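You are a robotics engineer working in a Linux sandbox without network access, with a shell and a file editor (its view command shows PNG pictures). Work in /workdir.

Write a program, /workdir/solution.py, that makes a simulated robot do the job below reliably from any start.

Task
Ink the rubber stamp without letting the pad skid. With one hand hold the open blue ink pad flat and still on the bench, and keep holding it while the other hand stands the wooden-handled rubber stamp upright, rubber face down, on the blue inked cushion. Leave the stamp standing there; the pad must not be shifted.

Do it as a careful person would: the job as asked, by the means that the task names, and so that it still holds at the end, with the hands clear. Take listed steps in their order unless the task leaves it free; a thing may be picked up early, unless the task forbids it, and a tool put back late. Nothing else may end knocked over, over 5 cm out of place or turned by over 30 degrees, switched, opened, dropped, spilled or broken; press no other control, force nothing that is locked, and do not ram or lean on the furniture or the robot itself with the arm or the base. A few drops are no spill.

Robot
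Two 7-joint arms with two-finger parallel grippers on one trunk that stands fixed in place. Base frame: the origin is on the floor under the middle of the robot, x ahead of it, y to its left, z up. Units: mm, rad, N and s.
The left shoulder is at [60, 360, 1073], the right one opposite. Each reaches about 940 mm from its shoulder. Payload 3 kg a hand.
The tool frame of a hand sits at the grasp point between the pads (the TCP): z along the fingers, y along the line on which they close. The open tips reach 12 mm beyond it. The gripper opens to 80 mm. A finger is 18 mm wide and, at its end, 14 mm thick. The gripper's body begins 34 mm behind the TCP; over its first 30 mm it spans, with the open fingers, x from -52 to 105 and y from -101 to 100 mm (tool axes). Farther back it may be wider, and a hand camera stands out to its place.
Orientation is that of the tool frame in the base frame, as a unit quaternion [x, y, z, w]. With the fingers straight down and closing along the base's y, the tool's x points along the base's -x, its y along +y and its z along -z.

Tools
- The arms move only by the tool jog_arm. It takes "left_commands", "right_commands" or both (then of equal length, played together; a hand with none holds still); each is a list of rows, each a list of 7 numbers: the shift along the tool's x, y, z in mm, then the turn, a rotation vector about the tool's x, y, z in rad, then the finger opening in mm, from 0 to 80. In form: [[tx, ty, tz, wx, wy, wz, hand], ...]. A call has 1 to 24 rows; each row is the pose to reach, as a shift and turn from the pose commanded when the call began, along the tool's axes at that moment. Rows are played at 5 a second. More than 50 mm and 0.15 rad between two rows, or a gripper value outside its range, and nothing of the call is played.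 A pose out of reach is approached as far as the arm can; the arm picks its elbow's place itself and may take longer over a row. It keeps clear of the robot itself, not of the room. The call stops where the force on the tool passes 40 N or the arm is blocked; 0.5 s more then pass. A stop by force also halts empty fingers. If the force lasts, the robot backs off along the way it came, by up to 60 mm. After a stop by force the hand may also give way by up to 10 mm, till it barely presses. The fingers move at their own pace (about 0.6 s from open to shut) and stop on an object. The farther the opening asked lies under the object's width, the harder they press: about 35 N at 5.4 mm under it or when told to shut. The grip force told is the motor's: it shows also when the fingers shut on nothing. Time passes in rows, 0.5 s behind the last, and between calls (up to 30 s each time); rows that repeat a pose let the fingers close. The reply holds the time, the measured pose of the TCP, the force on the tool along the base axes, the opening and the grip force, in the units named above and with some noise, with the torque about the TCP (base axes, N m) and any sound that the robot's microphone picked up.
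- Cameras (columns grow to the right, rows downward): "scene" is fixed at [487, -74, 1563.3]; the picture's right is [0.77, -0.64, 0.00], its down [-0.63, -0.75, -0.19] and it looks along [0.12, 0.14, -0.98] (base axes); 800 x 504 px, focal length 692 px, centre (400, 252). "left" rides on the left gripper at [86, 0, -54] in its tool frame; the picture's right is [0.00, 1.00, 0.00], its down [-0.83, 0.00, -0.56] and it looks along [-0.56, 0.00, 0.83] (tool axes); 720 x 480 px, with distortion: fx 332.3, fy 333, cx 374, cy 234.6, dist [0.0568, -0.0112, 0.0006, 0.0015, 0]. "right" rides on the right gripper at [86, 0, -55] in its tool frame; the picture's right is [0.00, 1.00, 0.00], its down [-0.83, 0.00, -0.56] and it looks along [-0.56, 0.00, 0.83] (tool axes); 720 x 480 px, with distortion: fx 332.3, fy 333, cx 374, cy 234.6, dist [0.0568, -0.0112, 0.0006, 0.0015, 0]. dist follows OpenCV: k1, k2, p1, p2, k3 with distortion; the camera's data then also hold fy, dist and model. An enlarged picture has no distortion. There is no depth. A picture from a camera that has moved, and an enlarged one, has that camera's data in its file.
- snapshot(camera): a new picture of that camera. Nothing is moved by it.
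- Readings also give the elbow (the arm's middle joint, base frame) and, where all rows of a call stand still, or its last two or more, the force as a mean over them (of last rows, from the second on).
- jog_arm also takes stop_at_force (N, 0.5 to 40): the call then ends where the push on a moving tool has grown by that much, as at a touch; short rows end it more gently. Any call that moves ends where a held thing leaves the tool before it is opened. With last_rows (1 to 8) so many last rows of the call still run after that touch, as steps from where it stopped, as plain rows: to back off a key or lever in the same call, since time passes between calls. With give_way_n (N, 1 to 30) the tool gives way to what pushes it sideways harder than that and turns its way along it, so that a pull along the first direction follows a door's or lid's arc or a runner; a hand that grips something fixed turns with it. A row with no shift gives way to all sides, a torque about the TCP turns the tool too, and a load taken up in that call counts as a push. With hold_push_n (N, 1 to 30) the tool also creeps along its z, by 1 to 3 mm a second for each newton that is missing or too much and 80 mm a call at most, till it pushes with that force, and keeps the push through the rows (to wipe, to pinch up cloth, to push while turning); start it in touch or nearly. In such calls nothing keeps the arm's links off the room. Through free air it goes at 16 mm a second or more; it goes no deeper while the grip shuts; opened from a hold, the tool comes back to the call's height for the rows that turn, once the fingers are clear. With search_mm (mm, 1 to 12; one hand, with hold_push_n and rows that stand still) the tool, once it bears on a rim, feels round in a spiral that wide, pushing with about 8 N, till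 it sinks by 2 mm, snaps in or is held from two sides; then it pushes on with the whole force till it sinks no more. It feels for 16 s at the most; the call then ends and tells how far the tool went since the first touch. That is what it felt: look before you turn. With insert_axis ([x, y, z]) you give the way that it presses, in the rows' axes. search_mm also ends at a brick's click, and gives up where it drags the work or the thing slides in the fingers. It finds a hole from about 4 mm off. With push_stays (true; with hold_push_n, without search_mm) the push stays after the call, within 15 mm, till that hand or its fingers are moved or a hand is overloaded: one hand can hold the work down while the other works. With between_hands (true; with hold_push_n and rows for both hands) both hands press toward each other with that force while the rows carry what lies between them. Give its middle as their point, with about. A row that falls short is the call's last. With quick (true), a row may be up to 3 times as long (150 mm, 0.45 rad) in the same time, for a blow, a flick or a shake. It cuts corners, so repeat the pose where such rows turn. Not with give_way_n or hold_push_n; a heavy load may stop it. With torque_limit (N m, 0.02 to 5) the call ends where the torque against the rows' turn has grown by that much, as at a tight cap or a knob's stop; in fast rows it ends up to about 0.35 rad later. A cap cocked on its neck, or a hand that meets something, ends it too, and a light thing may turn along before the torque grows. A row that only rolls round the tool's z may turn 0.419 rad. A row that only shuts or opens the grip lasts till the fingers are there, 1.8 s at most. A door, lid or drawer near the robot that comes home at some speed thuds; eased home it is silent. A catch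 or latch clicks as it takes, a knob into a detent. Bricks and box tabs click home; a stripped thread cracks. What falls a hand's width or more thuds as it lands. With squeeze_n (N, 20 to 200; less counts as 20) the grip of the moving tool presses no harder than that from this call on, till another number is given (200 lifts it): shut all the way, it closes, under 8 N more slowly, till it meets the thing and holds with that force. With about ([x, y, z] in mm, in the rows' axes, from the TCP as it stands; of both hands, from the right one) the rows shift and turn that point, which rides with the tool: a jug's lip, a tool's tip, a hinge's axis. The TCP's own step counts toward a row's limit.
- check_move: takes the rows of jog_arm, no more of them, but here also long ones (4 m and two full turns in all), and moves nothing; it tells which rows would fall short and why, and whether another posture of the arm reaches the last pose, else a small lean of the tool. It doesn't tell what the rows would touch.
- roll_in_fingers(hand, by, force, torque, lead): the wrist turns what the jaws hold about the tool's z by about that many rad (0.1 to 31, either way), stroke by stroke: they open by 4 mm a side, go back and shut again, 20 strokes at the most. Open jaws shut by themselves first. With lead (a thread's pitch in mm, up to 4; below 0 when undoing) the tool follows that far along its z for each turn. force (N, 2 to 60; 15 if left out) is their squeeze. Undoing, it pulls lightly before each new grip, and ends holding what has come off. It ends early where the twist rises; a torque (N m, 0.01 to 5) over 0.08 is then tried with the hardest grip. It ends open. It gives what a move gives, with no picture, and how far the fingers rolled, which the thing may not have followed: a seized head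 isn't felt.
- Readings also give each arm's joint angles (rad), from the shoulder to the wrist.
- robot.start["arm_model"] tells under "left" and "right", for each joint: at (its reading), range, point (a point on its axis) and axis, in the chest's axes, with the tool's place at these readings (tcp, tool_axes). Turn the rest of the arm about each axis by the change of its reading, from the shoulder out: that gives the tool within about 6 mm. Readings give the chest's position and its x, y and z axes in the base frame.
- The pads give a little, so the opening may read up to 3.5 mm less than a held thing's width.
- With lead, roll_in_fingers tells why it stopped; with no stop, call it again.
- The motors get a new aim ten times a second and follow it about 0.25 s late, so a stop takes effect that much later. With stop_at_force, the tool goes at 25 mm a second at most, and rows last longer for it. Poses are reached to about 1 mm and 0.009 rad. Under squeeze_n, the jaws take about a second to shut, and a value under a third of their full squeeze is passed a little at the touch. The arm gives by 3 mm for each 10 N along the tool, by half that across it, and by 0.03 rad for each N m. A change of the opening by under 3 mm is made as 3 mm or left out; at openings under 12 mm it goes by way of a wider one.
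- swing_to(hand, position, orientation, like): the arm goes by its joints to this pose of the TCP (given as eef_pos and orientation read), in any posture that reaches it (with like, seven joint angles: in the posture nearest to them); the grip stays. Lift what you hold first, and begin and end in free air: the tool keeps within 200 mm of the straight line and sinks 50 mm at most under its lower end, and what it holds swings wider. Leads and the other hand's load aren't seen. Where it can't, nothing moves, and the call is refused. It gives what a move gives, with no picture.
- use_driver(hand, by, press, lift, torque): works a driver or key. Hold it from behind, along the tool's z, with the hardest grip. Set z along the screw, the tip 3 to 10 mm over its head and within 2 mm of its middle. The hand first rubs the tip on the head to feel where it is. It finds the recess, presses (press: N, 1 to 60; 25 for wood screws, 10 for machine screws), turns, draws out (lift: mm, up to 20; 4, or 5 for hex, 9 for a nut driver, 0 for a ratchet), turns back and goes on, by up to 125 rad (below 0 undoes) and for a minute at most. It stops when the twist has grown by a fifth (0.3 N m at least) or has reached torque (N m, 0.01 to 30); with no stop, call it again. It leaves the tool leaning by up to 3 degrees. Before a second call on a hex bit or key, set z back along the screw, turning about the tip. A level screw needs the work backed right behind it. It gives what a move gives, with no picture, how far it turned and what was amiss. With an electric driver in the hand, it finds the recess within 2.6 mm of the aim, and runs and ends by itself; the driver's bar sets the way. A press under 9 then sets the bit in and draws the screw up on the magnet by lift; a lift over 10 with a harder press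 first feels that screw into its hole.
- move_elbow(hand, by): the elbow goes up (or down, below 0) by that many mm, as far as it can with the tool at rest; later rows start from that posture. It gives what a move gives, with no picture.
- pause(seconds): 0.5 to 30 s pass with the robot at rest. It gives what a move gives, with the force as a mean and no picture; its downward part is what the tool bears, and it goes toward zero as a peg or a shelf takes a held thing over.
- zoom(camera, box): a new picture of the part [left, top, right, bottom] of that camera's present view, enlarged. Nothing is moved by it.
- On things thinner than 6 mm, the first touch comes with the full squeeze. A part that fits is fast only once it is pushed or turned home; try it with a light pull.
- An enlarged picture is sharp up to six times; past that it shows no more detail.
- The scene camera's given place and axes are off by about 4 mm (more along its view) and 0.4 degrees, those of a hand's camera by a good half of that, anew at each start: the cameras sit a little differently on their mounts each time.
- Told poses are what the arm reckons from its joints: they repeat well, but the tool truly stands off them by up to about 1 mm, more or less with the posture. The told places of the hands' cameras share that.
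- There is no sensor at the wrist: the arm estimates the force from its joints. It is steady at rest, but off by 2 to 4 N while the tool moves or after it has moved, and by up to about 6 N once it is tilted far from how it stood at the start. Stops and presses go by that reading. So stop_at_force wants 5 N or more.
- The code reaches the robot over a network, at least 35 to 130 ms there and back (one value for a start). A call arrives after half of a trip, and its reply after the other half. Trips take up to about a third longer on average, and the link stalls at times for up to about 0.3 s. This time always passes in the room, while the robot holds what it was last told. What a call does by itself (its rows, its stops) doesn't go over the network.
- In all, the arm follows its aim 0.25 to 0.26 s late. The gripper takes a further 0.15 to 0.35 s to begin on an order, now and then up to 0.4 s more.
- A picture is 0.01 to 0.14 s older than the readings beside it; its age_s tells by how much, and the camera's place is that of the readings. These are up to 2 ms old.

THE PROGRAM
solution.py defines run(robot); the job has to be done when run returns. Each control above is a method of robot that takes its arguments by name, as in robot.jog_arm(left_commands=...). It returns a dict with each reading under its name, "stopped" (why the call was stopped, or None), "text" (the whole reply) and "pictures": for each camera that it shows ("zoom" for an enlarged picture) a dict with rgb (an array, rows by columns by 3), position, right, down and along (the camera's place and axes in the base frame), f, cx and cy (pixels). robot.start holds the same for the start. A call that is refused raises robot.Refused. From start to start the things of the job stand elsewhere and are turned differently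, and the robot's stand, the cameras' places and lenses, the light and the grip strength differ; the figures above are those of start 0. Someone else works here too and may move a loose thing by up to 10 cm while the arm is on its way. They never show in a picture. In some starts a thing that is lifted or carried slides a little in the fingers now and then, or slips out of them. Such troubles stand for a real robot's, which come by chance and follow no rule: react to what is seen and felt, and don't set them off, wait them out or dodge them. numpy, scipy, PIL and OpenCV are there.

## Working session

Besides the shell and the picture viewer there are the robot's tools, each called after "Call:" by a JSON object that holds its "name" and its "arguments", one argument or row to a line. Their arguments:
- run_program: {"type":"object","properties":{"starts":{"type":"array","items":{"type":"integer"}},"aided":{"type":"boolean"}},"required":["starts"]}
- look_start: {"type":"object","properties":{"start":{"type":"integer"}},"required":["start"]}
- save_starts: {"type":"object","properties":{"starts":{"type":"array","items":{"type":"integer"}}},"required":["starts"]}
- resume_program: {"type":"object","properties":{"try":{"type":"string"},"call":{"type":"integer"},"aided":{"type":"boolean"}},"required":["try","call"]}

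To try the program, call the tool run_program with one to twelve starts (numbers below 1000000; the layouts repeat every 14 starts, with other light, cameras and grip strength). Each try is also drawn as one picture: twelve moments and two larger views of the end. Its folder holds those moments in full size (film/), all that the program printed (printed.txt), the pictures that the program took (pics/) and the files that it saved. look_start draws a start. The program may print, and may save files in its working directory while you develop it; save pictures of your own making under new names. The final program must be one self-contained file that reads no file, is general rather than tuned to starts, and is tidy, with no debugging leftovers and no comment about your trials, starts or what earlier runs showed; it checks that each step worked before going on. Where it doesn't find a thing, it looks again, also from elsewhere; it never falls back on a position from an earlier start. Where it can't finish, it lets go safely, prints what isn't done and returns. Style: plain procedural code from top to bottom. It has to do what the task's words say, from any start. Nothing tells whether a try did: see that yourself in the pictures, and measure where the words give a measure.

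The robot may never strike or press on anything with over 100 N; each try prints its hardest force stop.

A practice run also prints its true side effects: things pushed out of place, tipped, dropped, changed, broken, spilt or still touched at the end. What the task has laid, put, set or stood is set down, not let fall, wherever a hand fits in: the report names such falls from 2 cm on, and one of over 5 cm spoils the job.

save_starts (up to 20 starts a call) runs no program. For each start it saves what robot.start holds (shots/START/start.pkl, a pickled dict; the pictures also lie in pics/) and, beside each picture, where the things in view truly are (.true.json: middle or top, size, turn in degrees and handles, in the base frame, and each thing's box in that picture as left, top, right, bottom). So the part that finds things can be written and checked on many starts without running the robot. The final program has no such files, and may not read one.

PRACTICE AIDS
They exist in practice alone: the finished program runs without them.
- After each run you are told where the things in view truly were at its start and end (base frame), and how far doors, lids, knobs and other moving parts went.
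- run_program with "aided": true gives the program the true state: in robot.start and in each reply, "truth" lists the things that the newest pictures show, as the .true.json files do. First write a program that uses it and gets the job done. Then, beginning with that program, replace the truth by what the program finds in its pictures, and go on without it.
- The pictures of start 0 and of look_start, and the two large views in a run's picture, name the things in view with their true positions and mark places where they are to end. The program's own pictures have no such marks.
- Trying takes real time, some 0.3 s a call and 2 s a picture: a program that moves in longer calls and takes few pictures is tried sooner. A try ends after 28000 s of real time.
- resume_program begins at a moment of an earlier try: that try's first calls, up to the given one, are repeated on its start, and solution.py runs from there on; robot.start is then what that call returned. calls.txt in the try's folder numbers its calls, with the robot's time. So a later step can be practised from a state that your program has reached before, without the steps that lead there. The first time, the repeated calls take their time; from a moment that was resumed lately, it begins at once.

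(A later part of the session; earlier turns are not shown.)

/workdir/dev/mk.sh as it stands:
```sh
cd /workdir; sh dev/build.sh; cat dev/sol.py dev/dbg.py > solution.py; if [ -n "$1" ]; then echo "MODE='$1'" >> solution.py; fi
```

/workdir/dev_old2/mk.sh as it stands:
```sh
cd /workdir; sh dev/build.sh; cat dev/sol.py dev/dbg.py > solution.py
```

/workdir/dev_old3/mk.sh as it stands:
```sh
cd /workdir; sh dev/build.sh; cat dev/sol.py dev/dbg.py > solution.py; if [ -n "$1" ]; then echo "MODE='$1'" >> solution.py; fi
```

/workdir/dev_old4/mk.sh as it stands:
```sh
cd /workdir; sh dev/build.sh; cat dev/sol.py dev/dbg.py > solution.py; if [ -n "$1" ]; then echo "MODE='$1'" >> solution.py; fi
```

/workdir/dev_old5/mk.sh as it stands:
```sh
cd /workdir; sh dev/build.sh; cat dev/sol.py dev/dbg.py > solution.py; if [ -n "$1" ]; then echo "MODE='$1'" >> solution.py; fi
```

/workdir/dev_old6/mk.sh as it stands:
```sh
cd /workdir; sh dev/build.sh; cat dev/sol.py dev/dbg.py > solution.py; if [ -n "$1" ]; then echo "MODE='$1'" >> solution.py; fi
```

Call:
{"name": "run_program", "arguments": {
  "starts": [200,201,202,203,204,205,206,207,208,209,210,211],
  "aided": true
}}

```text
start 200: the program ran to its end; ended at 140 s after 67 calls; force stops 0; side effects: none; picture: runs/033_start200/film.png
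truly, at the start (base frame, mm): ink pad middle [710.0, -72.0, 728.0], turned -23.0 degrees; rubber stamp middle [647.0, 147.0, 759.0], turned 170.0 degrees; ink pad top [696.0, -105.0, 734.0], turned -23.0 degrees; jug base middle [628.0, -522.0, 960.0], turned 78.0 degrees; based vacuum jug middle [633.0, -498.0, 841.0], turned 78.0 degrees; marker pen middle [750.0, -260.0, 729.0], turned 0.0 degrees; jug lid middle [629.0, -519.0, 729.0], turned to 0.0 degrees (shut 0.0, open 70.0)
truly, at the end (base frame, mm): ink pad middle [711.0, -72.0, 728.0], turned -23.0 degrees; rubber stamp middle [697.0, -105.0, 773.0], turned 159.0 degrees; ink pad top [696.0, -105.0, 734.0], turned -23.0 degrees; jug base middle [628.0, -522.0, 960.0], turned 78.0 degrees; based vacuum jug middle [633.0, -498.0, 841.0], turned 78.0 degrees; jug lid middle [629.0, -519.0, 729.0], turned to 0.0 degrees (shut 0.0, open 70.0); socket wrench middle [638.0, -688.0, 756.0], turned -136.0 degrees
truly, parts that move: jug lid turns from 0 (shut) to 70 (open) degrees: 0 at the start, 0 to 0 on the way, 0 at the end
Setback: the right hand didn't get where it should (it fell short)
Setback: the pad or the stamp isn't to be seen
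Done: the stamp stands on the cushion.

start 201: the program ran to its end; ended at 195 s after 79 calls; force stops 1, the hardest at 40 N; side effects: none; picture: runs/033_start201/film.png
truly, at the start (base frame, mm): ink pad middle [770.0, -71.0, 728.0], turned 113.0 degrees; rubber stamp middle [760.0, 218.0, 759.0], turned 158.0 degrees; ink pad top [803.0, -57.0, 734.0], turned 113.0 degrees; marker pen middle [800.0, -310.0, 729.0], turned 0.0 degrees; based vacuum jug middle [683.0, -548.0, 841.0], turned 78.0 degrees; jug lid middle [679.0, -569.0, 729.0], turned to 0.0 degrees (shut 0.0, open 70.0)
truly, at the end (base frame, mm): ink pad middle [771.0, -71.0, 728.0], turned 113.0 degrees; rubber stamp middle [800.0, -49.0, 773.0], turned 114.0 degrees; ink pad top [804.0, -57.0, 734.0], turned 113.0 degrees; jug base middle [678.0, -572.0, 960.0], turned 78.0 degrees; based vacuum jug middle [683.0, -548.0, 841.0], turned 78.0 degrees; jug lid middle [679.0, -569.0, 729.0], turned to 0.0 degrees (shut 0.0, open 70.0)
truly, parts that move: jug lid turns from 0 (shut) to 70 (open) degrees: 0 at the start, 0 to 0 on the way, 0 at the end
Setback: test drop
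Done: the stamp stands on the cushion.

start 202: the program ran to its end; ended at 174 s after 78 calls; force stops 0; side effects: none; picture: runs/033_start202/film.png
truly, at the start (base frame, mm): ink pad middle [680.0, -55.0, 728.0], turned 85.0 degrees; rubber stamp middle [832.0, 172.0, 759.0], turned 108.0 degrees; ink pad top [716.0, -58.0, 734.0], turned 85.0 degrees; based vacuum jug middle [683.0, -448.0, 841.0], turned 78.0 degrees; marker pen middle [800.0, -210.0, 729.0], turned 0.0 degrees; jug lid middle [679.0, -469.0, 729.0], turned to 0.0 degrees (shut 0.0, open 70.0)
truly, at the end (base frame, mm): ink pad middle [680.0, -55.0, 728.0], turned 85.0 degrees; rubber stamp middle [717.0, -57.0, 773.0], turned 86.0 degrees; ink pad top [716.0, -58.0, 734.0], turned 85.0 degrees; jug base middle [678.0, -472.0, 960.0], turned 78.0 degrees; based vacuum jug middle [683.0, -448.0, 841.0], turned 78.0 degrees; jug lid middle [679.0, -469.0, 729.0], turned to 0.0 degrees (shut 0.0, open 70.0); socket wrench middle [688.0, -638.0, 756.0], turned -136.0 degrees
truly, parts that move: jug lid turns from 0 (shut) to 70 (open) degrees: 0 at the start, 0 to 0 on the way, 0 at the end
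Setback: test drop
Done: the stamp stands on the cushion.

start 203: the program ran to its end; ended at 303 s after 124 calls; force stops 0; side effects: none; picture: runs/033_start203/film.png
truly, at the start (base frame, mm): ink pad middle [735.0, 54.0, 728.0], turned -137.0 degrees; rubber stamp middle [665.0, 294.0, 759.0], turned -148.0 degrees; ink pad top [710.0, 80.0, 734.0], turned -137.0 degrees; marker pen middle [800.0, -260.0, 729.0], turned 0.0 degrees; based vacuum jug middle [683.0, -498.0, 841.0], turned 78.0 degrees; jug lid middle [679.0, -519.0, 729.0], turned to 0.0 degrees (shut 0.0, open 70.0)
truly, at the end (base frame, mm): ink pad middle [735.0, 54.0, 728.0], turned -137.0 degrees; rubber stamp middle [710.0, 83.0, 773.0], turned -137.0 degrees; ink pad top [710.0, 80.0, 734.0], turned -137.0 degrees; jug base middle [678.0, -522.0, 960.0], turned 78.0 degrees; based vacuum jug middle [683.0, -498.0, 841.0], turned 78.0 degrees; jug lid middle [679.0, -519.0, 729.0], turned to 0.0 degrees (shut 0.0, open 70.0)
truly, parts that move: jug lid turns from 0 (shut) to 70 (open) degrees: 0 at the start, 0 to 0 on the way, 0 at the end
Setback: test drop
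Setback: the stamp isn't where it was
Setback: the stamp isn't between the fingers
Done: the stamp stands on the cushion.

start 204: the program ran to its end; ended at 225 s after 84 calls; force stops 0; side effects: none; picture: runs/033_start204/film.png
truly, at the start (base frame, mm): ink pad middle [837.0, -14.0, 728.0], turned 21.0 degrees; rubber stamp middle [748.0, 164.0, 759.0], turned 130.0 degrees; ink pad top [850.0, -48.0, 734.0], turned 21.0 degrees; marker pen middle [850.0, -260.0, 729.0], turned 0.0 degrees; jug base middle [728.0, -522.0, 960.0], turned 78.0 degrees; based vacuum jug middle [733.0, -498.0, 841.0], turned 78.0 degrees; jug lid middle [729.0, -519.0, 729.0], turned to 0.0 degrees (shut 0.0, open 70.0)
truly, at the end (base frame, mm): ink pad middle [838.0, -14.0, 728.0], turned 21.0 degrees; rubber stamp middle [841.0, -51.0, 773.0], turned -159.0 degrees; ink pad top [851.0, -48.0, 734.0], turned 21.0 degrees; jug base middle [728.0, -522.0, 960.0], turned 78.0 degrees; based vacuum jug middle [733.0, -498.0, 841.0], turned 78.0 degrees; jug lid middle [729.0, -519.0, 729.0], turned to 0.0 degrees (shut 0.0, open 70.0)
truly, parts that move: jug lid turns from 0 (shut) to 70 (open) degrees: 0 at the start, 0 to 0 on the way, 0 at the end
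Setback: test drop
Setback: the stamp isn't where it was
Done: the stamp stands on the cushion.

start 205: the program ran to its end; ended at 195 s after 75 calls; force stops 0; side effects: none; picture: runs/033_start205/film.png
truly, at the start (base frame, mm): ink pad middle [729.0, -18.0, 728.0], turned 107.0 degrees; rubber stamp middle [681.0, 209.0, 759.0], turned 120.0 degrees; ink pad top [764.0, -7.0, 734.0], turned 107.0 degrees; based vacuum jug middle [683.0, -498.0, 841.0], turned 78.0 degrees; marker pen middle [800.0, -260.0, 729.0], turned 0.0 degrees
truly, at the end (base frame, mm): ink pad middle [730.0, -17.0, 728.0], turned 107.0 degrees; rubber stamp middle [764.0, 4.0, 773.0], turned 108.0 degrees; ink pad top [765.0, -6.0, 734.0], turned 107.0 degrees; jug base middle [678.0, -522.0, 960.0], turned 78.0 degrees; based vacuum jug middle [683.0, -498.0, 841.0], turned 78.0 degrees; jug lid middle [679.0, -519.0, 729.0], turned to 0.0 degrees (shut 0.0, open 70.0)
truly, parts that move: jug lid turns from 0 (shut) to 70 (open) degrees: 0 at the start, 0 to 0 on the way, 0 at the end
Setback: test drop
Done: the stamp stands on the cushion.

start 206: the program ran to its end; ended at 195 s after 92 calls; force stops 0; side effects: none; picture: runs/033_start206/film.png
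truly, at the start (base frame, mm): ink pad middle [731.0, 178.0, 728.0], turned -93.0 degrees; rubber stamp middle [596.0, 242.0, 759.0], turned -70.0 degrees; ink pad top [695.0, 180.0, 734.0], turned -93.0 degrees; marker pen middle [750.0, -210.0, 729.0], turned 0.0 degrees; based vacuum jug middle [633.0, -448.0, 841.0], turned 78.0 degrees
truly, at the end (base frame, mm): ink pad middle [687.0, 226.0, 728.0], turned -98.0 degrees; rubber stamp middle [653.0, 232.0, 773.0], turned -98.0 degrees; ink pad top [651.0, 231.0, 734.0], turned -98.0 degrees; jug base middle [628.0, -472.0, 960.0], turned 78.0 degrees; based vacuum jug middle [633.0, -448.0, 841.0], turned 78.0 degrees; jug lid middle [629.0, -469.0, 729.0], turned to 0.0 degrees (shut 0.0, open 70.0); socket wrench middle [638.0, -638.0, 756.0], turned -136.0 degrees
truly, parts that move: jug lid turns from 0 (shut) to 70 (open) degrees: 0 at the start, 0 to 0 on the way, 0 at the end
Setback: the stamp isn't between the fingers
Setback: the pad isn't where it was
Done: the stamp stands on the cushion.

start 207: the program ran to its end; ended at 392 s after 152 calls; force stops 0; side effects: none; picture: runs/033_start207/film.png
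truly, at the start (base frame, mm): ink pad middle [646.0, -117.0, 728.0], turned 104.0 degrees; rubber stamp middle [739.0, 348.0, 759.0], turned -138.0 degrees; ink pad top [681.0, -109.0, 734.0], turned 104.0 degrees; marker pen middle [750.0, -260.0, 729.0], turned 0.0 degrees; based vacuum jug middle [633.0, -498.0, 841.0], turned 78.0 degrees; jug lid middle [629.0, -519.0, 729.0], turned to 0.0 degrees (shut 0.0, open 70.0); baseless vacuum jug middle [942.0, 592.0, 841.0], turned 30.0 degrees
truly, at the end (base frame, mm): ink pad middle [646.0, -117.0, 728.0], turned 104.0 degrees; rubber stamp middle [679.0, -98.0, 773.0], turned -77.0 degrees; ink pad top [681.0, -109.0, 734.0], turned 104.0 degrees; jug base middle [628.0, -522.0, 960.0], turned 78.0 degrees; based vacuum jug middle [633.0, -498.0, 841.0], turned 78.0 degrees; jug lid middle [629.0, -519.0, 729.0], turned to 0.0 degrees (shut 0.0, open 70.0); socket wrench middle [638.0, -688.0, 756.0], turned -136.0 degrees
truly, parts that move: jug lid turns from 0 (shut) to 70 (open) degrees: 0 at the start, 0 to 0 on the way, 0 at the end
Setback: test drop
Setback: the stamp isn't where it was
Setback: the stamp isn't between the fingers
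Setback: the stamp isn't between the fingers
Setback: the stamp isn't between the fingers
Setback: the stamp isn't between the fingers
Done: the stamp stands on the cushion.

start 208: the program ran to its end; ended at 322 s after 87 calls; force stops 0; side effects: stamp tipped; rubber stamp was let fall 3 cm into its place; picture: runs/033_start208/film.png
truly, at the start (base frame, mm): ink pad middle [792.0, -76.0, 728.0], turned 87.0 degrees; rubber stamp middle [619.0, 197.0, 759.0], turned 4.0 degrees; ink pad top [828.0, -78.0, 734.0], turned 87.0 degrees; marker pen middle [750.0, -260.0, 729.0], turned 0.0 degrees; jug base middle [628.0, -522.0, 960.0], turned 78.0 degrees; based vacuum jug middle [633.0, -498.0, 841.0], turned 78.0 degrees; jug lid middle [629.0, -519.0, 729.0], turned to 0.0 degrees (shut 0.0, open 70.0)
truly, at the end (base frame, mm): ink pad middle [792.0, -76.0, 728.0], turned 87.0 degrees; rubber stamp middle [904.0, -62.0, 741.0], turned 88.0 degrees; ink pad top [828.0, -78.0, 734.0], turned 87.0 degrees; jug base middle [628.0, -522.0, 960.0], turned 78.0 degrees; based vacuum jug middle [633.0, -498.0, 841.0], turned 78.0 degrees; jug lid middle [629.0, -519.0, 729.0], turned to 0.0 degrees (shut 0.0, open 70.0); socket wrench middle [638.0, -688.0, 756.0], turned -136.0 degrees
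truly, parts that move: jug lid turns from 0 (shut) to 70 (open) degrees: 0 at the start, 0 to 0 on the way, 0 at the end
Setback: test drop
Setback: the stamp isn't between the fingers
Setback: there is no way for both hands to work at the pad, as things lie
Setback: there is no way for both hands to work at the pad, as things lie
Setback: there is no way for both hands to work at the pad, as things lie
Setback: there is no way for both hands to work at the pad, as things lie
Setback: there is no way for both hands to work at the pad, as things lie
Setback: there is no way for both hands to work at the pad, as things lie
Setback: there is no way for both hands to work at the pad, as things lie
Setback: there is no way for both hands to work at the pad, as things lie
Setback: there is no way for both hands to work at the pad, as things lie
Setback: there is no way for both hands to work at the pad, as things lie
Setback: there is no way for both hands to work at the pad, as things lie
Setback: there is no way for both hands to work at the pad, as things lie
Not done: the stamp has not been stood on the cushion of the held pad.

start 209: the program ran to its end; ended at 166 s after 76 calls; force stops 0; side effects: none; picture: runs/033_start209/film.png
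truly, at the start (base frame, mm): ink pad middle [714.0, -38.0, 728.0], turned 34.0 degrees; rubber stamp middle [725.0, 104.0, 759.0], turned 11.0 degrees; ink pad top [735.0, -68.0, 734.0], turned 34.0 degrees; jug base middle [728.0, -522.0, 960.0], turned 78.0 degrees; based vacuum jug middle [733.0, -498.0, 841.0], turned 78.0 degrees; marker pen middle [850.0, -260.0, 729.0], turned 0.0 degrees
truly, at the end (base frame, mm): ink pad middle [765.0, -15.0, 728.0], turned 35.0 degrees; rubber stamp middle [781.0, -48.0, 773.0], turned 35.0 degrees; ink pad top [785.0, -45.0, 734.0], turned 35.0 degrees; jug base middle [728.0, -522.0, 960.0], turned 78.0 degrees; based vacuum jug middle [733.0, -498.0, 841.0], turned 78.0 degrees; jug lid middle [729.0, -519.0, 729.0], turned to 0.0 degrees (shut 0.0, open 70.0)
truly, parts that move: jug lid turns from 0 (shut) to 70 (open) degrees: 0 at the start, 0 to 0 on the way, 0 at the end
Setback: the right hand didn't get where it should (it fell short)
Setback: the pad isn't where it was
Done: the stamp stands on the cushion.

start 210: the program ran to its end; ended at 119 s after 54 calls; force stops 0; side effects: none; picture: runs/033_start210/film.png
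truly, at the start (base frame, mm): ink pad middle [605.0, 35.0, 728.0], turned 11.0 degrees; rubber stamp middle [762.0, 11.0, 759.0], turned 49.0 degrees; ink pad top [612.0, -1.0, 734.0], turned 11.0 degrees; jug base middle [628.0, -522.0, 960.0], turned 78.0 degrees; based vacuum jug middle [633.0, -498.0, 841.0], turned 78.0 degrees; marker pen middle [750.0, -260.0, 729.0], turned 0.0 degrees; jug lid middle [629.0, -519.0, 729.0], turned to 0.0 degrees (shut 0.0, open 70.0); socket wrench middle [950.0, 60.0, 756.0], turned -10.0 degrees
truly, at the end (base frame, mm): ink pad middle [607.0, 35.0, 728.0], turned 11.0 degrees; rubber stamp middle [614.0, 5.0, 773.0], turned 11.0 degrees; ink pad top [614.0, -1.0, 734.0], turned 11.0 degrees; jug base middle [628.0, -522.0, 960.0], turned 78.0 degrees; based vacuum jug middle [633.0, -498.0, 841.0], turned 78.0 degrees; jug lid middle [629.0, -519.0, 729.0], turned to 0.0 degrees (shut 0.0, open 70.0); socket wrench middle [638.0, -688.0, 756.0], turned -136.0 degrees
truly, parts that move: jug lid turns from 0 (shut) to 70 (open) degrees: 0 at the start, 0 to 0 on the way, 0 at the end
Setback: test drop
Done: the stamp stands on the cushion.

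start 211: the program ran to its end; ended at 243 s after 109 calls; force stops 0; side effects: none; picture: runs/033_start211/film.png
truly, at the start (base frame, mm): ink pad middle [715.0, 26.0, 728.0], turned 88.0 degrees; rubber stamp middle [726.0, 158.0, 759.0], turned 64.0 degrees; ink pad top [751.0, 25.0, 734.0], turned 88.0 degrees; based vacuum jug middle [733.0, -498.0, 841.0], turned 78.0 degrees; marker pen middle [850.0, -260.0, 729.0], turned 0.0 degrees; jug lid middle [729.0, -519.0, 729.0], turned to 0.0 degrees (shut 0.0, open 70.0)
truly, at the end (base frame, mm): ink pad middle [759.0, -50.0, 728.0], turned 82.0 degrees; rubber stamp middle [795.0, -56.0, 773.0], turned 81.0 degrees; ink pad top [795.0, -55.0, 734.0], turned 82.0 degrees; jug base middle [728.0, -522.0, 960.0], turned 78.0 degrees; based vacuum jug middle [733.0, -498.0, 841.0], turned 78.0 degrees; jug lid middle [729.0, -519.0, 729.0], turned to 0.0 degrees (shut 0.0, open 70.0)
truly, parts that move: jug lid turns from 0 (shut) to 70 (open) degrees: 0 at the start, 0 to 0 on the way, 0 at the end
Setback: test drop
Setback: the pad isn't where it was
Done: the stamp stands on the cushion.
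```

```bash
cd /workdir; grep -v "fit.*blue" runs/033_start208/log.txt | cut -c1-210 | head -70; echo; grep -n -B4 -A3 -i "40 N\|passed\|above" runs/033_start201/log.txt | cut -c1-240; grep -h -o "stopped in row [0-9]* ([a-z ]*): .*" runs/033*/log.txt | sed 's/.*): //' | cut -c1-40 | sort | uniq -c
```

```text
[1] check: every row is in reach
STATE pad [822. -81. 720.] 86 stamp [617. 195. 720.] tilt 0 carrier None
PLAN right cost 86 pick [ 2. 20.  0.] set [86. 20.  0.] hold [-94.  28.   0.] [39. 86. 18.] goal [-10.   0.  14.] aside [-147.  -85.    0.] bench 719.8
[2] 16.4 l n8 [429.6 450.8 1050.3] F[-0.5 0.1 -0.8] w80.1 g0.0 q[0.0 -0.5 -0.2 2.6 -0.1 1.0 -0.1]    
[3] 19.8 r n14 [599.4 195.3 841.8] F[-1.4 -0.9 1.5] w80.1 g0.0 q[0.8 0.9 0.0 1.4 -0.5 0.7 1.1]    
    fit02 right wood [610.8 197.2 723.2] yaw 3 tilt 0.0 c 0.97 moved [-5.9  1.9  3.4] err [-8.2  0.2  3.2] yaw -1 true tilt 0
[5] 22.9 r n6 [610.1 196.6 783.0] F[-0.9 -0.4 2.7] w80.1 g0.0 q[0.8 1.0 0.0 1.3 -0.5 0.6 1.1] {'stop_at_force': 9}   
    fit03 right wood [609.9 196.7 723.1] yaw 2 tilt 0.0 c 0.91 moved [-0.9 -0.5 -0.1] err [-9.1 -0.3  3.1] yaw -2 true tilt 0
[7] 23.9 r n1 [608.5 196.8 784.0] F[-0.8 -1.2 2.0] w80.1 g0.0 q[0.8 1.0 0.0 1.3 -0.5 0.6 1.1] {'stop_at_force': 9}   
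[8] 25.7 r n3 [608.5 196.8 783.9] F[-0.8 -1.2 2.1] w29.7 g42.1 q[0.8 1.0 0.0 1.3 -0.5 0.6 1.1]    
[9] 27.1 r n4 [608.2 196.4 817.1] F[-0.6 0.1 0.3] w29.7 g42.4 q[0.8 1.0 0.0 1.3 -0.5 0.7 1.1]    
[10] 32.8 r n20 [630.8 68.2 790.3] F[-2.3 -1.7 3.0] w29.4 g42.2 q[1.0 0.9 -0.2 1.6 -1.2 0.8 0.9]    
[11] 34.3 r n3 [631.0 67.9 790.1] F[-2.1 -1.8 3.0] w80.1 g0.0 q[1.0 0.9 -0.2 1.6 -1.2 0.8 0.9]    
Setback: test drop
[12] 36.1 r n6 [630.8 67.5 914.7] F[-1.5 -1.0 2.4] w80.1 g0.1 q[1.0 0.7 -0.2 1.7 -1.1 0.9 0.7]    
[13] 40.3 r n18 [430.1 -449.2 1051.7] F[0.0 0.5 -0.1] w80.1 g0.0 q[0.5 -0.6 -0.6 2.6 -0.4 1.1 0.1]    
[14] 42.1 r n0 [430.2 -450.6 1049.6] F[-0.1 -1.1 0.6] w80.1 g0.0 q[-0.2 -0.5 0.0 2.6 0.0 1.0 -0.2] {'hand': 'right'}   
[18] check: every row is in reach
STATE pad [822. -81. 723.] 86 stamp [657.  48. 739.] tilt 90 carrier None
PLAN restand left cost 61 pick [-54.  22.   0.] set [-120.  -68.    0.] at [720.  90. 723.]
[19] 76.0 l n15 [612.4 107.8 800.5] F[0.0 0.2 -0.8] w80.1 g0.0 q[0.2 0.6 0.3 2.2 0.6 0.1 -1.1]    
    fit07 left wood [664.   37.6 736.1] yaw -143 tilt 90.0 c 0.93 moved [  6.9 -10.2  -3.1] err [ 3.6 -0.2  0.1] yaw -0 true tilt 89
[21] 79.6 l n7 [629.5 84.3 736.8] F[-2.4 0.7 -0.4] w80.1 g0.1 q[0.3 0.8 0.2 2.0 0.6 0.0 -1.1] {'stop_at_force': 9}   
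    fit08 left wood [664.9  36.2 734.9] yaw -143 tilt 90.0 c 0.95 moved [ 0.9 -1.4 -1.1] err [ 4.6 -1.6 -1.1] yaw -0 true tilt 89
[23] 80.6 l n1 [630.3 83.9 736.4] F[-2.5 0.5 -0.5] w80.1 g0.0 q[0.3 0.8 0.2 2.0 0.6 0.0 -1.1] {'stop_at_force': 9}   
[24] 82.4 l n3 [629.9 83.7 736.3] F[-2.6 0.0 -0.7] w30.0 g42.1 q[0.3 0.8 0.2 2.0 0.6 0.0 -1.1]    
[25] 84.0 l n5 [629.7 83.2 782.5] F[-1.2 0.5 -2.1] w30.0 g41.7 q[0.3 0.7 0.2 2.1 0.6 0.1 -1.1]    
[26] 87.0 l n12 [720.0 89.4 783.1] F[-2.8 0.4 -1.0] w30.0 g42.0 q[0.1 1.0 0.3 1.4 0.1 0.9 -1.9]    
[27] 91.5 l n16 [719.3 89.8 814.9] F[0.8 -4.1 -2.9] w30.0 g42.4 q[1.0 1.1 -0.5 1.3 -0.8 1.2 -0.9]    
    fit09 left wood [720.3  90.3 759.6] yaw 150 tilt 3.0 c 0.99 moved [ 0.6 -1.   3.7] err [ 1.4 -1.7 -0.5] yaw 0 true tilt 2
[29] 93.8 l n2 [719.5 91.4 811.0] F[1.4 -3.8 -2.1] w30.0 g42.4 q[1.0 1.1 -0.5 1.4 -0.8 1.1 -0.9]    
    fit10 left wood [719.7  90.1 756.7] yaw 150 tilt 0.9 c 0.99 moved [-0.6  1.   1. ] err [ 1.2 -2.3  0.7] yaw -0 true tilt 1
[31] 97.2 l n14 [719.1 90.9 775.5] F[0.6 -4.3 -0.6] w30.0 g42.3 q[1.0 1.2 -0.5 1.3 -0.8 1.1 -0.9] {'stop_at_force': 5} stopped in row 13 (left hand): the force on the tool changed by as much as   
[32] 98.8 l n3 [719.1 90.9 775.5] F[0.6 -4.4 -0.8] w56.0 g0.0 q[1.0 1.2 -0.5 1.3 -0.8 1.1 -0.9]    
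[33] 100.5 l n6 [719.5 90.3 899.4] F[1.4 -4.3 -1.4] w56.0 g0.0 q[1.0 0.9 -0.5 1.5 -0.8 1.1 -1.0]    
[34] 105.9 l n24 [471.5 397.6 1030.4] F[-1.5 0.1 -1.0] w79.8 g0.1 q[0.7 -0.4 -0.7 2.4 -0.3 1.2 -0.1]    
[35] 107.2 l n4 [429.1 450.3 1050.2] F[-0.4 0.4 -0.5] w79.8 g0.0 q[0.5 -0.6 -0.7 2.6 -0.4 1.1 0.1]    
[36] 109.2 l n0 [430.2 450.0 1049.8] F[-0.1 0.2 0.1] w79.8 g0.1 q[-0.2 -0.5 0.0 2.6 0.0 1.0 -0.2] {'hand': 'left'}   
[40] check: every row is in reach
STATE pad [822. -81. 723.] 86 stamp [712. 102. 723.] tilt 0 carrier None
PLAN right cost 88 pick [ 28.  10. -20.] set [146.  10. -20.] hold [-49.  24.   0.] [36. 89. 18.] goal [ 0.  0. 14.] aside [ -60. -104.    0.] bench 723.1
[41] 131.1 r n20 [697.5 112.9 843.9] F[-0.6 -1.2 2.2] w80.1 g0.0 q[0.5 1.1 0.3 1.0 -0.7 1.1 0.6]    
    fit14 right wood [710.3  88.9 724.8] yaw 150 tilt 0.0 c 0.97 moved [ -1.8 -13.1   1.6] err [-8.7 -1.1  4.8] yaw 0 true tilt 0
[43] 134.5 r n7 [709.8 89.5 785.0] F[-1.2 -1.1 1.5] w80.1 g0.0 q[0.5 1.2 0.3 1.0 -0.8 1.0 0.6] {'stop_at_force': 9}   
    fit15 right wood [710.4  88.1 725.5] yaw 151 tilt 0.0 c 0.85 moved [ 0.1 -0.9  0.8] err [-8.6 -1.9  5.5] yaw 1 true tilt 0
[45] 135.5 r n1 [709.4 88.1 786.4] F[-1.0 -1.0 0.8] w80.1 g0.0 q[0.5 1.1 0.3 1.1 -0.8 1.0 0.6] {'stop_at_force': 9}   
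[46] 137.2 r n3 [708.8 88.6 786.6] F[-0.3 -0.7 1.3] w29.7 g42.3 q[0.5 1.1 0.3 1.1 -0.8 1.0 0.6]    
[47] 138.6 r n4 [708.7 88.4 819.5] F[-0.3 -1.3 -0.3] w29.1 g41.6 q[0.5 1.1 0.3 1.1 -0.8 1.0 0.6]    
[48] 142.0 r n17 [750.5 -130.0 818.6] F[-1.0 0.3 0.7] w0.0 g32.7 q[-0.4 1.1 0.9 1.6 -0.8 0.6 -1.4]  stopped in row 14 (right hand): the held thing left the tool; the commanded  
Setback: the stamp isn't between the fingers
[49] 143.8 r n6 [750.4 -130.2 944.2] F[-0.9 -0.3 -0.5] w0.0 g32.0 q[-0.6 0.9 1.0 1.7 -0.7 0.7 -1.5]    
[50] 149.0 r n23 [430.4 -450.4 1049.5] F[0.5 -0.1 0.9] w79.8 g0.0 q[-1.1 -0.7 0.8 2.6 0.5 1.1 -0.7]    
[51] 151.1 r n0 [430.3 -449.7 1050.2] F[-0.4 0.2 0.4] w79.8 g0.1 q[-0.2 -0.5 0.0 2.6 0.0 1.0 -0.2] {'hand': 'right'}   
STATE pad [821. -81. 726.] 86 stamp [855. -63. 742.] tilt 90 carrier None
PLAN none
Setback: there is no way for both hands to work at the pad, as things lie
STATE pad [821. -81. 726.] 86 stamp [855. -63. 742.] tilt 90 carrier None
PLAN none
Setback: there is no way for both hands to work at the pad, as things lie
STATE pad [821. -81. 726.] 86 stamp [855. -63. 742.] tilt 90 carrier None
PLAN none
Setback: there is no way for both hands to work at the pad, as things lie
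STATE pad [821. -81. 726.] 86 stamp [855. -63. 742.] tilt 90 carrier None
PLAN none
Setback: there is no way for both hands to work at the pad, as things lie
STATE pad [821. -81. 726.] 86 stamp [855. -63. 742.] tilt 90 carrier None
PLAN none
Setback: there is no way for both hands to work at the pad, as things lie
STATE pad [821. -81. 726.] 86 stamp [855. -63. 742.] tilt 90 carrier None
PLAN none

10-    fit04 left wood [762.  217.2 715.3] yaw -22 tilt 0.0 c 0.94 moved [ 0.4  0.2 -1.9] err [ 2.  -0.8 -4.7] yaw 0 true tilt 0
11-[7] 22.4 l n1 [761.1 217.2 775.5] F[-1.3 -1.3 -1.3] w80.0 g0.1 q[-0.3 1.0 0.5 1.8 0.1 -0.1 -0.8] {'stop_at_force': 9}   
12-[8] 24.2 l n3 [761.4 218.4 775.4] F[0.8 -2.0 -1.7] w29.8 g41.4 q[-0.3 1.0 0.5 1.8 0.1 -0.1 -0.8]    
13-[9] 25.6 l n4 [761.3 218.2 808.2] F[1.5 -1.8 -3.1] w29.8 g42.0 q[-0.3 0.9 0.6 1.9 0.1 -0.1 -0.8]    
14:[10] 32.7 l n23 [787.8 108.8 783.4] F[1.0 -1.6 -0.8] w29.8 g41.6 q[1.3 1.6 -1.1 1.5 0.3 0.2 0.2]  stopped in row 23 (left hand): the force on the tool passed its limit at 40  
15-[11] 34.6 l n3 [787.7 108.6 783.2] F[0.8 -1.6 -0.3] w79.8 g0.2 q[1.3 1.6 -1.1 1.5 0.3 0.2 0.2]    
16-Setback: test drop
17-[12] 36.4 l n6 [787.2 107.3 908.7] F[0.9 -1.9 -3.5] w79.8 g0.1 q[1.3 1.3 -1.2 1.7 0.2 0.3 0.0]    
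     52 the force on the tool changed by as much
      1 the force on the tool passed its limit a
      7 the held thing left the tool; the comman
```

View /workdir/runs/033_start208/film.png

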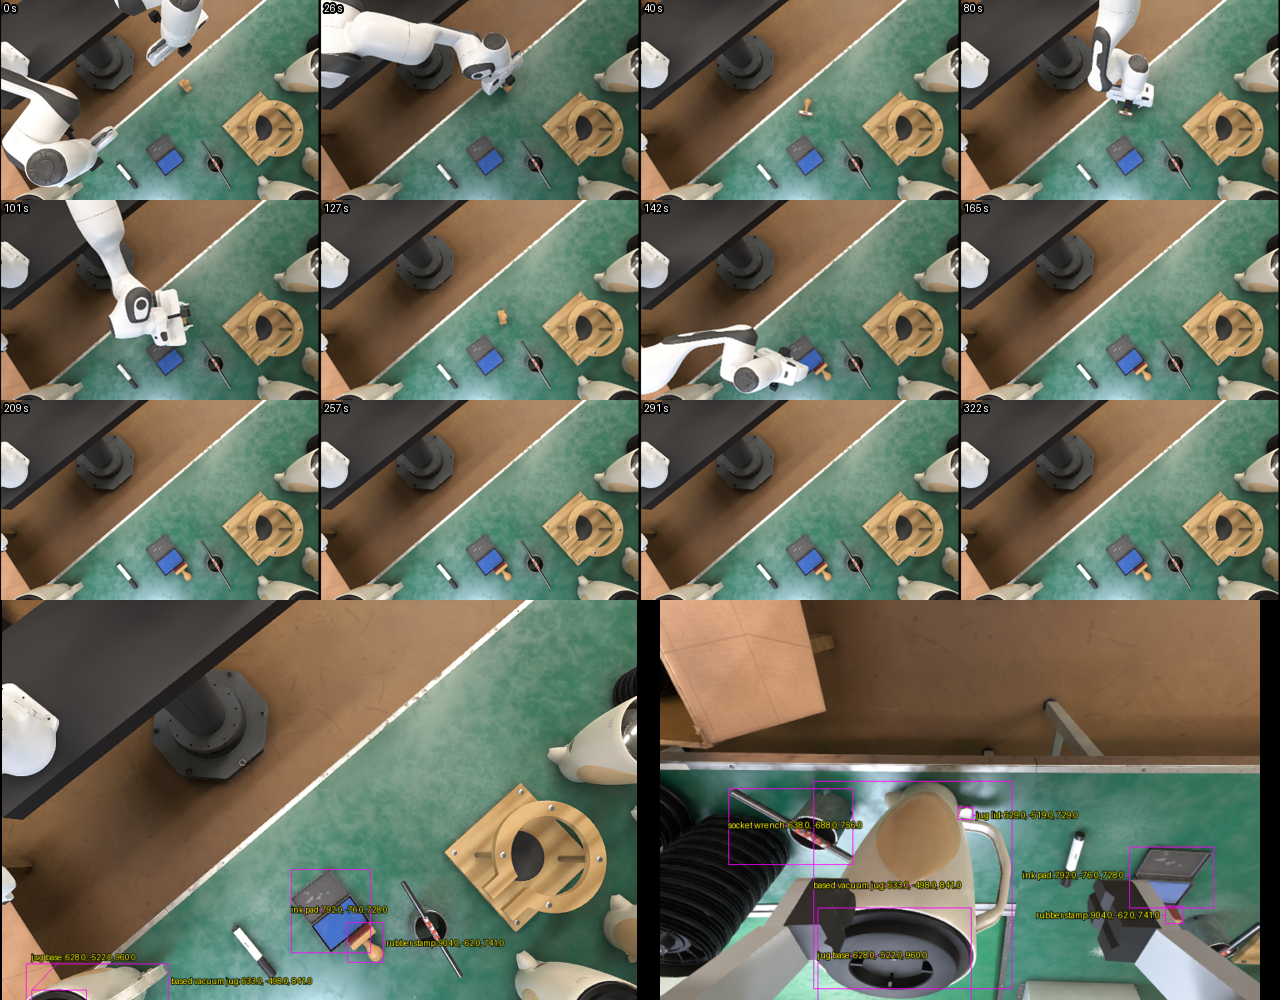

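```bash
cd /workdir && for s in 203 204 207; do echo == $s; grep -B4 "stamp isn't where" runs/033_start$s/log.txt | cut -c1-200; done; for s in 206 209 211; do echo == $s; grep -B6 "pad isn't where" runs/033_start$s/log.txt | grep fit| cut -c1-200; done; echo; grep -h "PLAN\|Setback\|STATE\|held thing" runs/033_start207/log.txt | cut -c1-200;  grep -B3 -A6 "fell short" runs/033_start200/log.txt | cut -c1-200
```

```text
== 203
STATE pad [709.  86. 711.] -137 stamp [688. 267. 727.] tilt 90 carrier None
PLAN restand left cost 111 pick [101. -25.   0.] set [ 56. -25.   0.] at [780. 360. 727.]
[20] 78.0 l n21 [696.4 228.9 786.9] F[-0.5 0.4 1.7] w79.9 g0.0 q[0.1 0.7 0.1 1.9 0.7 0.6 1.3]    
    fit09 left wood [685.7 264.1 725.7] yaw 14 tilt 90.0 c -0.01 moved [-2.3 -3.4 -1.3] err [-47.    8.2 -10.3] yaw 7 true tilt 89
Setback: the stamp isn't where it was
== 204
STATE pad [843. -49. 720.] 21 stamp [ 720. -102.  736.] tilt 90 carrier None
PLAN restand left cost 140 pick [-100.    0.    0.] set [-55.   0.   0.] at [750. 180. 736.]
[18] 76.7 l n19 [730.5 -45.0 797.8] F[-0.1 0.2 -0.8] w80.0 g0.1 q[0.5 1.2 0.2 0.9 -0.2 1.1 -1.1]    
    fit07 left wood [722.6 -99.7 728.7] yaw 169 tilt 90.0 c 0.12 moved [ 2.1  2.2 -7.4] err [-7.9 49.5 -7.3] yaw -2 true tilt 89
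Setback: the stamp isn't where it was
== 207
STATE pad [ 684. -107.  722.] 104 stamp [684. 245. 738.] tilt 90 carrier None
PLAN restand left cost 198 pick [-63. -38.   1.] set [15. 50. 20.] at [690. 330. 722.]
[20] 71.8 l n18 [733.1 174.1 793.0] F[0.5 2.1 1.6] w80.0 g0.0 q[0.4 1.4 0.1 0.6 -0.5 1.7 -0.6]    
    fit08 left wood [692.3 250.2 737.1] yaw 34 tilt 90.0 c -0.00 moved [ 8.1  5.3 -0.9] err [57.2  2.   1.1] yaw -5 true tilt 89
Setback: the stamp isn't where it was
== 206
    fit09 left blue [693.  179.2 717.4] yaw -92 tilt 0.0 c 0.95 moved [-6.  -6.9  1.3] sight 0.66 err [-2.  -0.8 -2.6] yaw 0.6
== 209
    fit16 left blue [735.9 -68.1 716.9] yaw 35 tilt 0.0 c 0.96 moved [-5.5 -6.  -3.3] sight 0.65 err [ 0.9 -0.1 -3.1] yaw 0.9
    fit17 scene blue [760.5 -59.6 723.1] yaw 35 tilt 0.0 c 0.42 moved [24.6  8.5  2.9] sight 0.99 err [-23.5 -15.6   3.1] yaw -0.1
== 211
    fit17 right blue [769.    5.6 730.1] yaw 92 tilt 0.0 c 0.20 moved [ 15.  -20.8  10.5] sight 0.33 err [-25.   60.6  10.1] yaw 11.3
    fit18 left blue [742.9  34.9 713.3] yaw 84 tilt 0.0 c -0.02 moved [-11.1   8.5  -6.4] sight 0.37 err [-51.1  89.9  -6.7] yaw 3.0
    fit19 scene blue [755.8  25.9 719.8] yaw 88 tilt 0.0 c -0.07 moved [ 1.8 -0.5  0.1] sight 1.00 err [-38.2  80.9  -0.2] yaw 7.2

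STATE pad [ 683. -108.  720.] 104 stamp [742. 344. 720.] tilt 0 carrier None
PLAN left cost 46 pick [-1. 20.  0.] set [-121.   20.    0.] hold [44. 15.  0.] [-35.  89.  17.] goal [ 0.  0. 14.] aside [  0. 120.   0.] bench 719.9
Setback: test drop
STATE pad [ 684. -107.  722.] 104 stamp [684. 245. 738.] tilt 90 carrier None
PLAN restand left cost 198 pick [-63. -38.   1.] set [15. 50. 20.] at [690. 330. 722.]
Setback: the stamp isn't where it was
STATE pad [ 684. -107.  722.] 104 stamp [633. 250. 738.] tilt 90 carrier None
PLAN restand left cost 272 pick [-38. -38.  -1.] set [-98. -38.  -1.] at [780. 300. 738.]
[35] 113.5 l n5 [668.4 200.5 776.3] F[-0.5 2.5 -1.5] w0.0 g28.5 q[0.2 1.1 0.2 1.1 -0.3 1.6 -0.2]  stopped in row 4 (left hand): the held thing left the tool; the commanded p  
Setback: the stamp isn't between the fingers
STATE pad [ 684. -107.  722.] 104 stamp [633. 249. 738.] tilt 90 carrier None
PLAN restand left cost 266 pick [-38. -38.  -1.] set [-98. -38.  -1.] at [780. 300. 738.]
STATE pad [ 684. -107.  722.] 104 stamp [782. 298. 738.] tilt 90 carrier None
PLAN restand left cost 137 pick [-93. -43.   1.] set [-30.  45. -20.] at [780. -30. 722.]
[70] 211.4 l n24 [766.7 174.5 794.4] F[2.1 1.3 -1.3] w0.0 g29.7 q[0.2 1.2 0.3 0.9 -0.5 1.4 -0.8]  stopped in row 9 (left hand): the held thing left the tool; the commanded p  
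Setback: the stamp isn't between the fingers
STATE pad [ 684. -107.  722.] 104 stamp [784. 269. 738.] tilt 90 carrier None
PLAN restand left cost 138 pick [-141.  -45.   -0.] set [-45.  45.   0.] at [780. -30. 722.]
[91] 266.1 l n14 [779.6 -27.2 799.6] F[0.5 1.2 2.1] w0.0 g29.7 q[0.0 1.2 0.5 1.4 -0.4 -0.1 -0.3] {'stop_at_force': 5} stopped in row 6 (left hand): the held thing left the tool; the commanded p  
Setback: the stamp isn't between the fingers
STATE pad [ 684. -107.  722.] 104 stamp [781.  13. 738.] tilt 90 carrier None
PLAN restand left cost 239 pick [-58.  10.   0.] set [ 60. -80.   0.] at [630. 210. 722.]
[106] 312.7 l n21 [721.7 93.4 786.3] F[1.4 0.7 1.6] w0.0 g29.6 q[0.3 0.8 0.1 1.6 -0.1 0.5 -0.2]  stopped in row 5 (left hand): the held thing left the tool; the commanded p  
Setback: the stamp isn't between the fingers
STATE pad [ 684. -107.  722.] 104 stamp [761.  61. 722.] tilt 0 carrier None
PLAN left cost 118 pick [-144.   10.    0.] set [-91.  10.   0.] hold [ 74.  15. -12.] [-34.  90.  20.] goal [10.  0. 14.] aside [ 60. 104.   0.] bench 722.1
[8] 36.0 r n3 [646.2 147.1 777.9] F[0.7 -0.6 0.0] w29.4 g40.8 q[0.3 1.1 0.5 1.2 -0.1 0.8 -1.3]    
[9] 37.4 r n4 [646.3 146.4 810.8] F[-0.8 1.4 -0.3] w29.4 g40.8 q[0.3 1.1 0.5 1.2 -0.1 0.8 -1.3]    
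[10] 39.9 r n24 [727.8 16.5 808.1] F[0.2 0.6 -0.5] w29.4 g41.2 q[0.3 1.4 0.5 0.4 -0.2 1.5 -2.1]    
Setback: the right hand didn't get where it should (it fell short)
    fit06 scene blue [ 727.1 -135.8  716.1] yaw 48 tilt 0.0 c 0.16 moved [-0.1 -0.1 -0.8] sight 0.44 err [ 31.1 -30.8  -3.9] yaw 71.3
    fit07 left blue [705.3 -91.2 718.1] yaw 151 tilt 0.0 c 0.48 moved [-3.5 -2.9  1.1] sight 0.36 
    fit08 right blue [679.8 -83.4 717.5] yaw 8 tilt 0.0 c 0.46 moved [-4.5 -8.   0.6] sight 0.52 
[14] check: every row is in reach
[15] 43.9 r n6 [691.3 89.5 808.3] F[-0.5 0.6 -0.4] w29.4 g40.8 q[0.3 1.1 0.4 1.1 -0.0 1.0 -1.6]    
[16] 44.7 r n1 [691.1 89.5 811.8] F[0.1 0.6 -0.9] w29.4 g40.8 q[0.3 1.1 0.4 1.1 -0.0 1.0 -1.6]    
```

```bash
cd /workdir && sh dev/mk.sh drop
```

```text
(no output)
```

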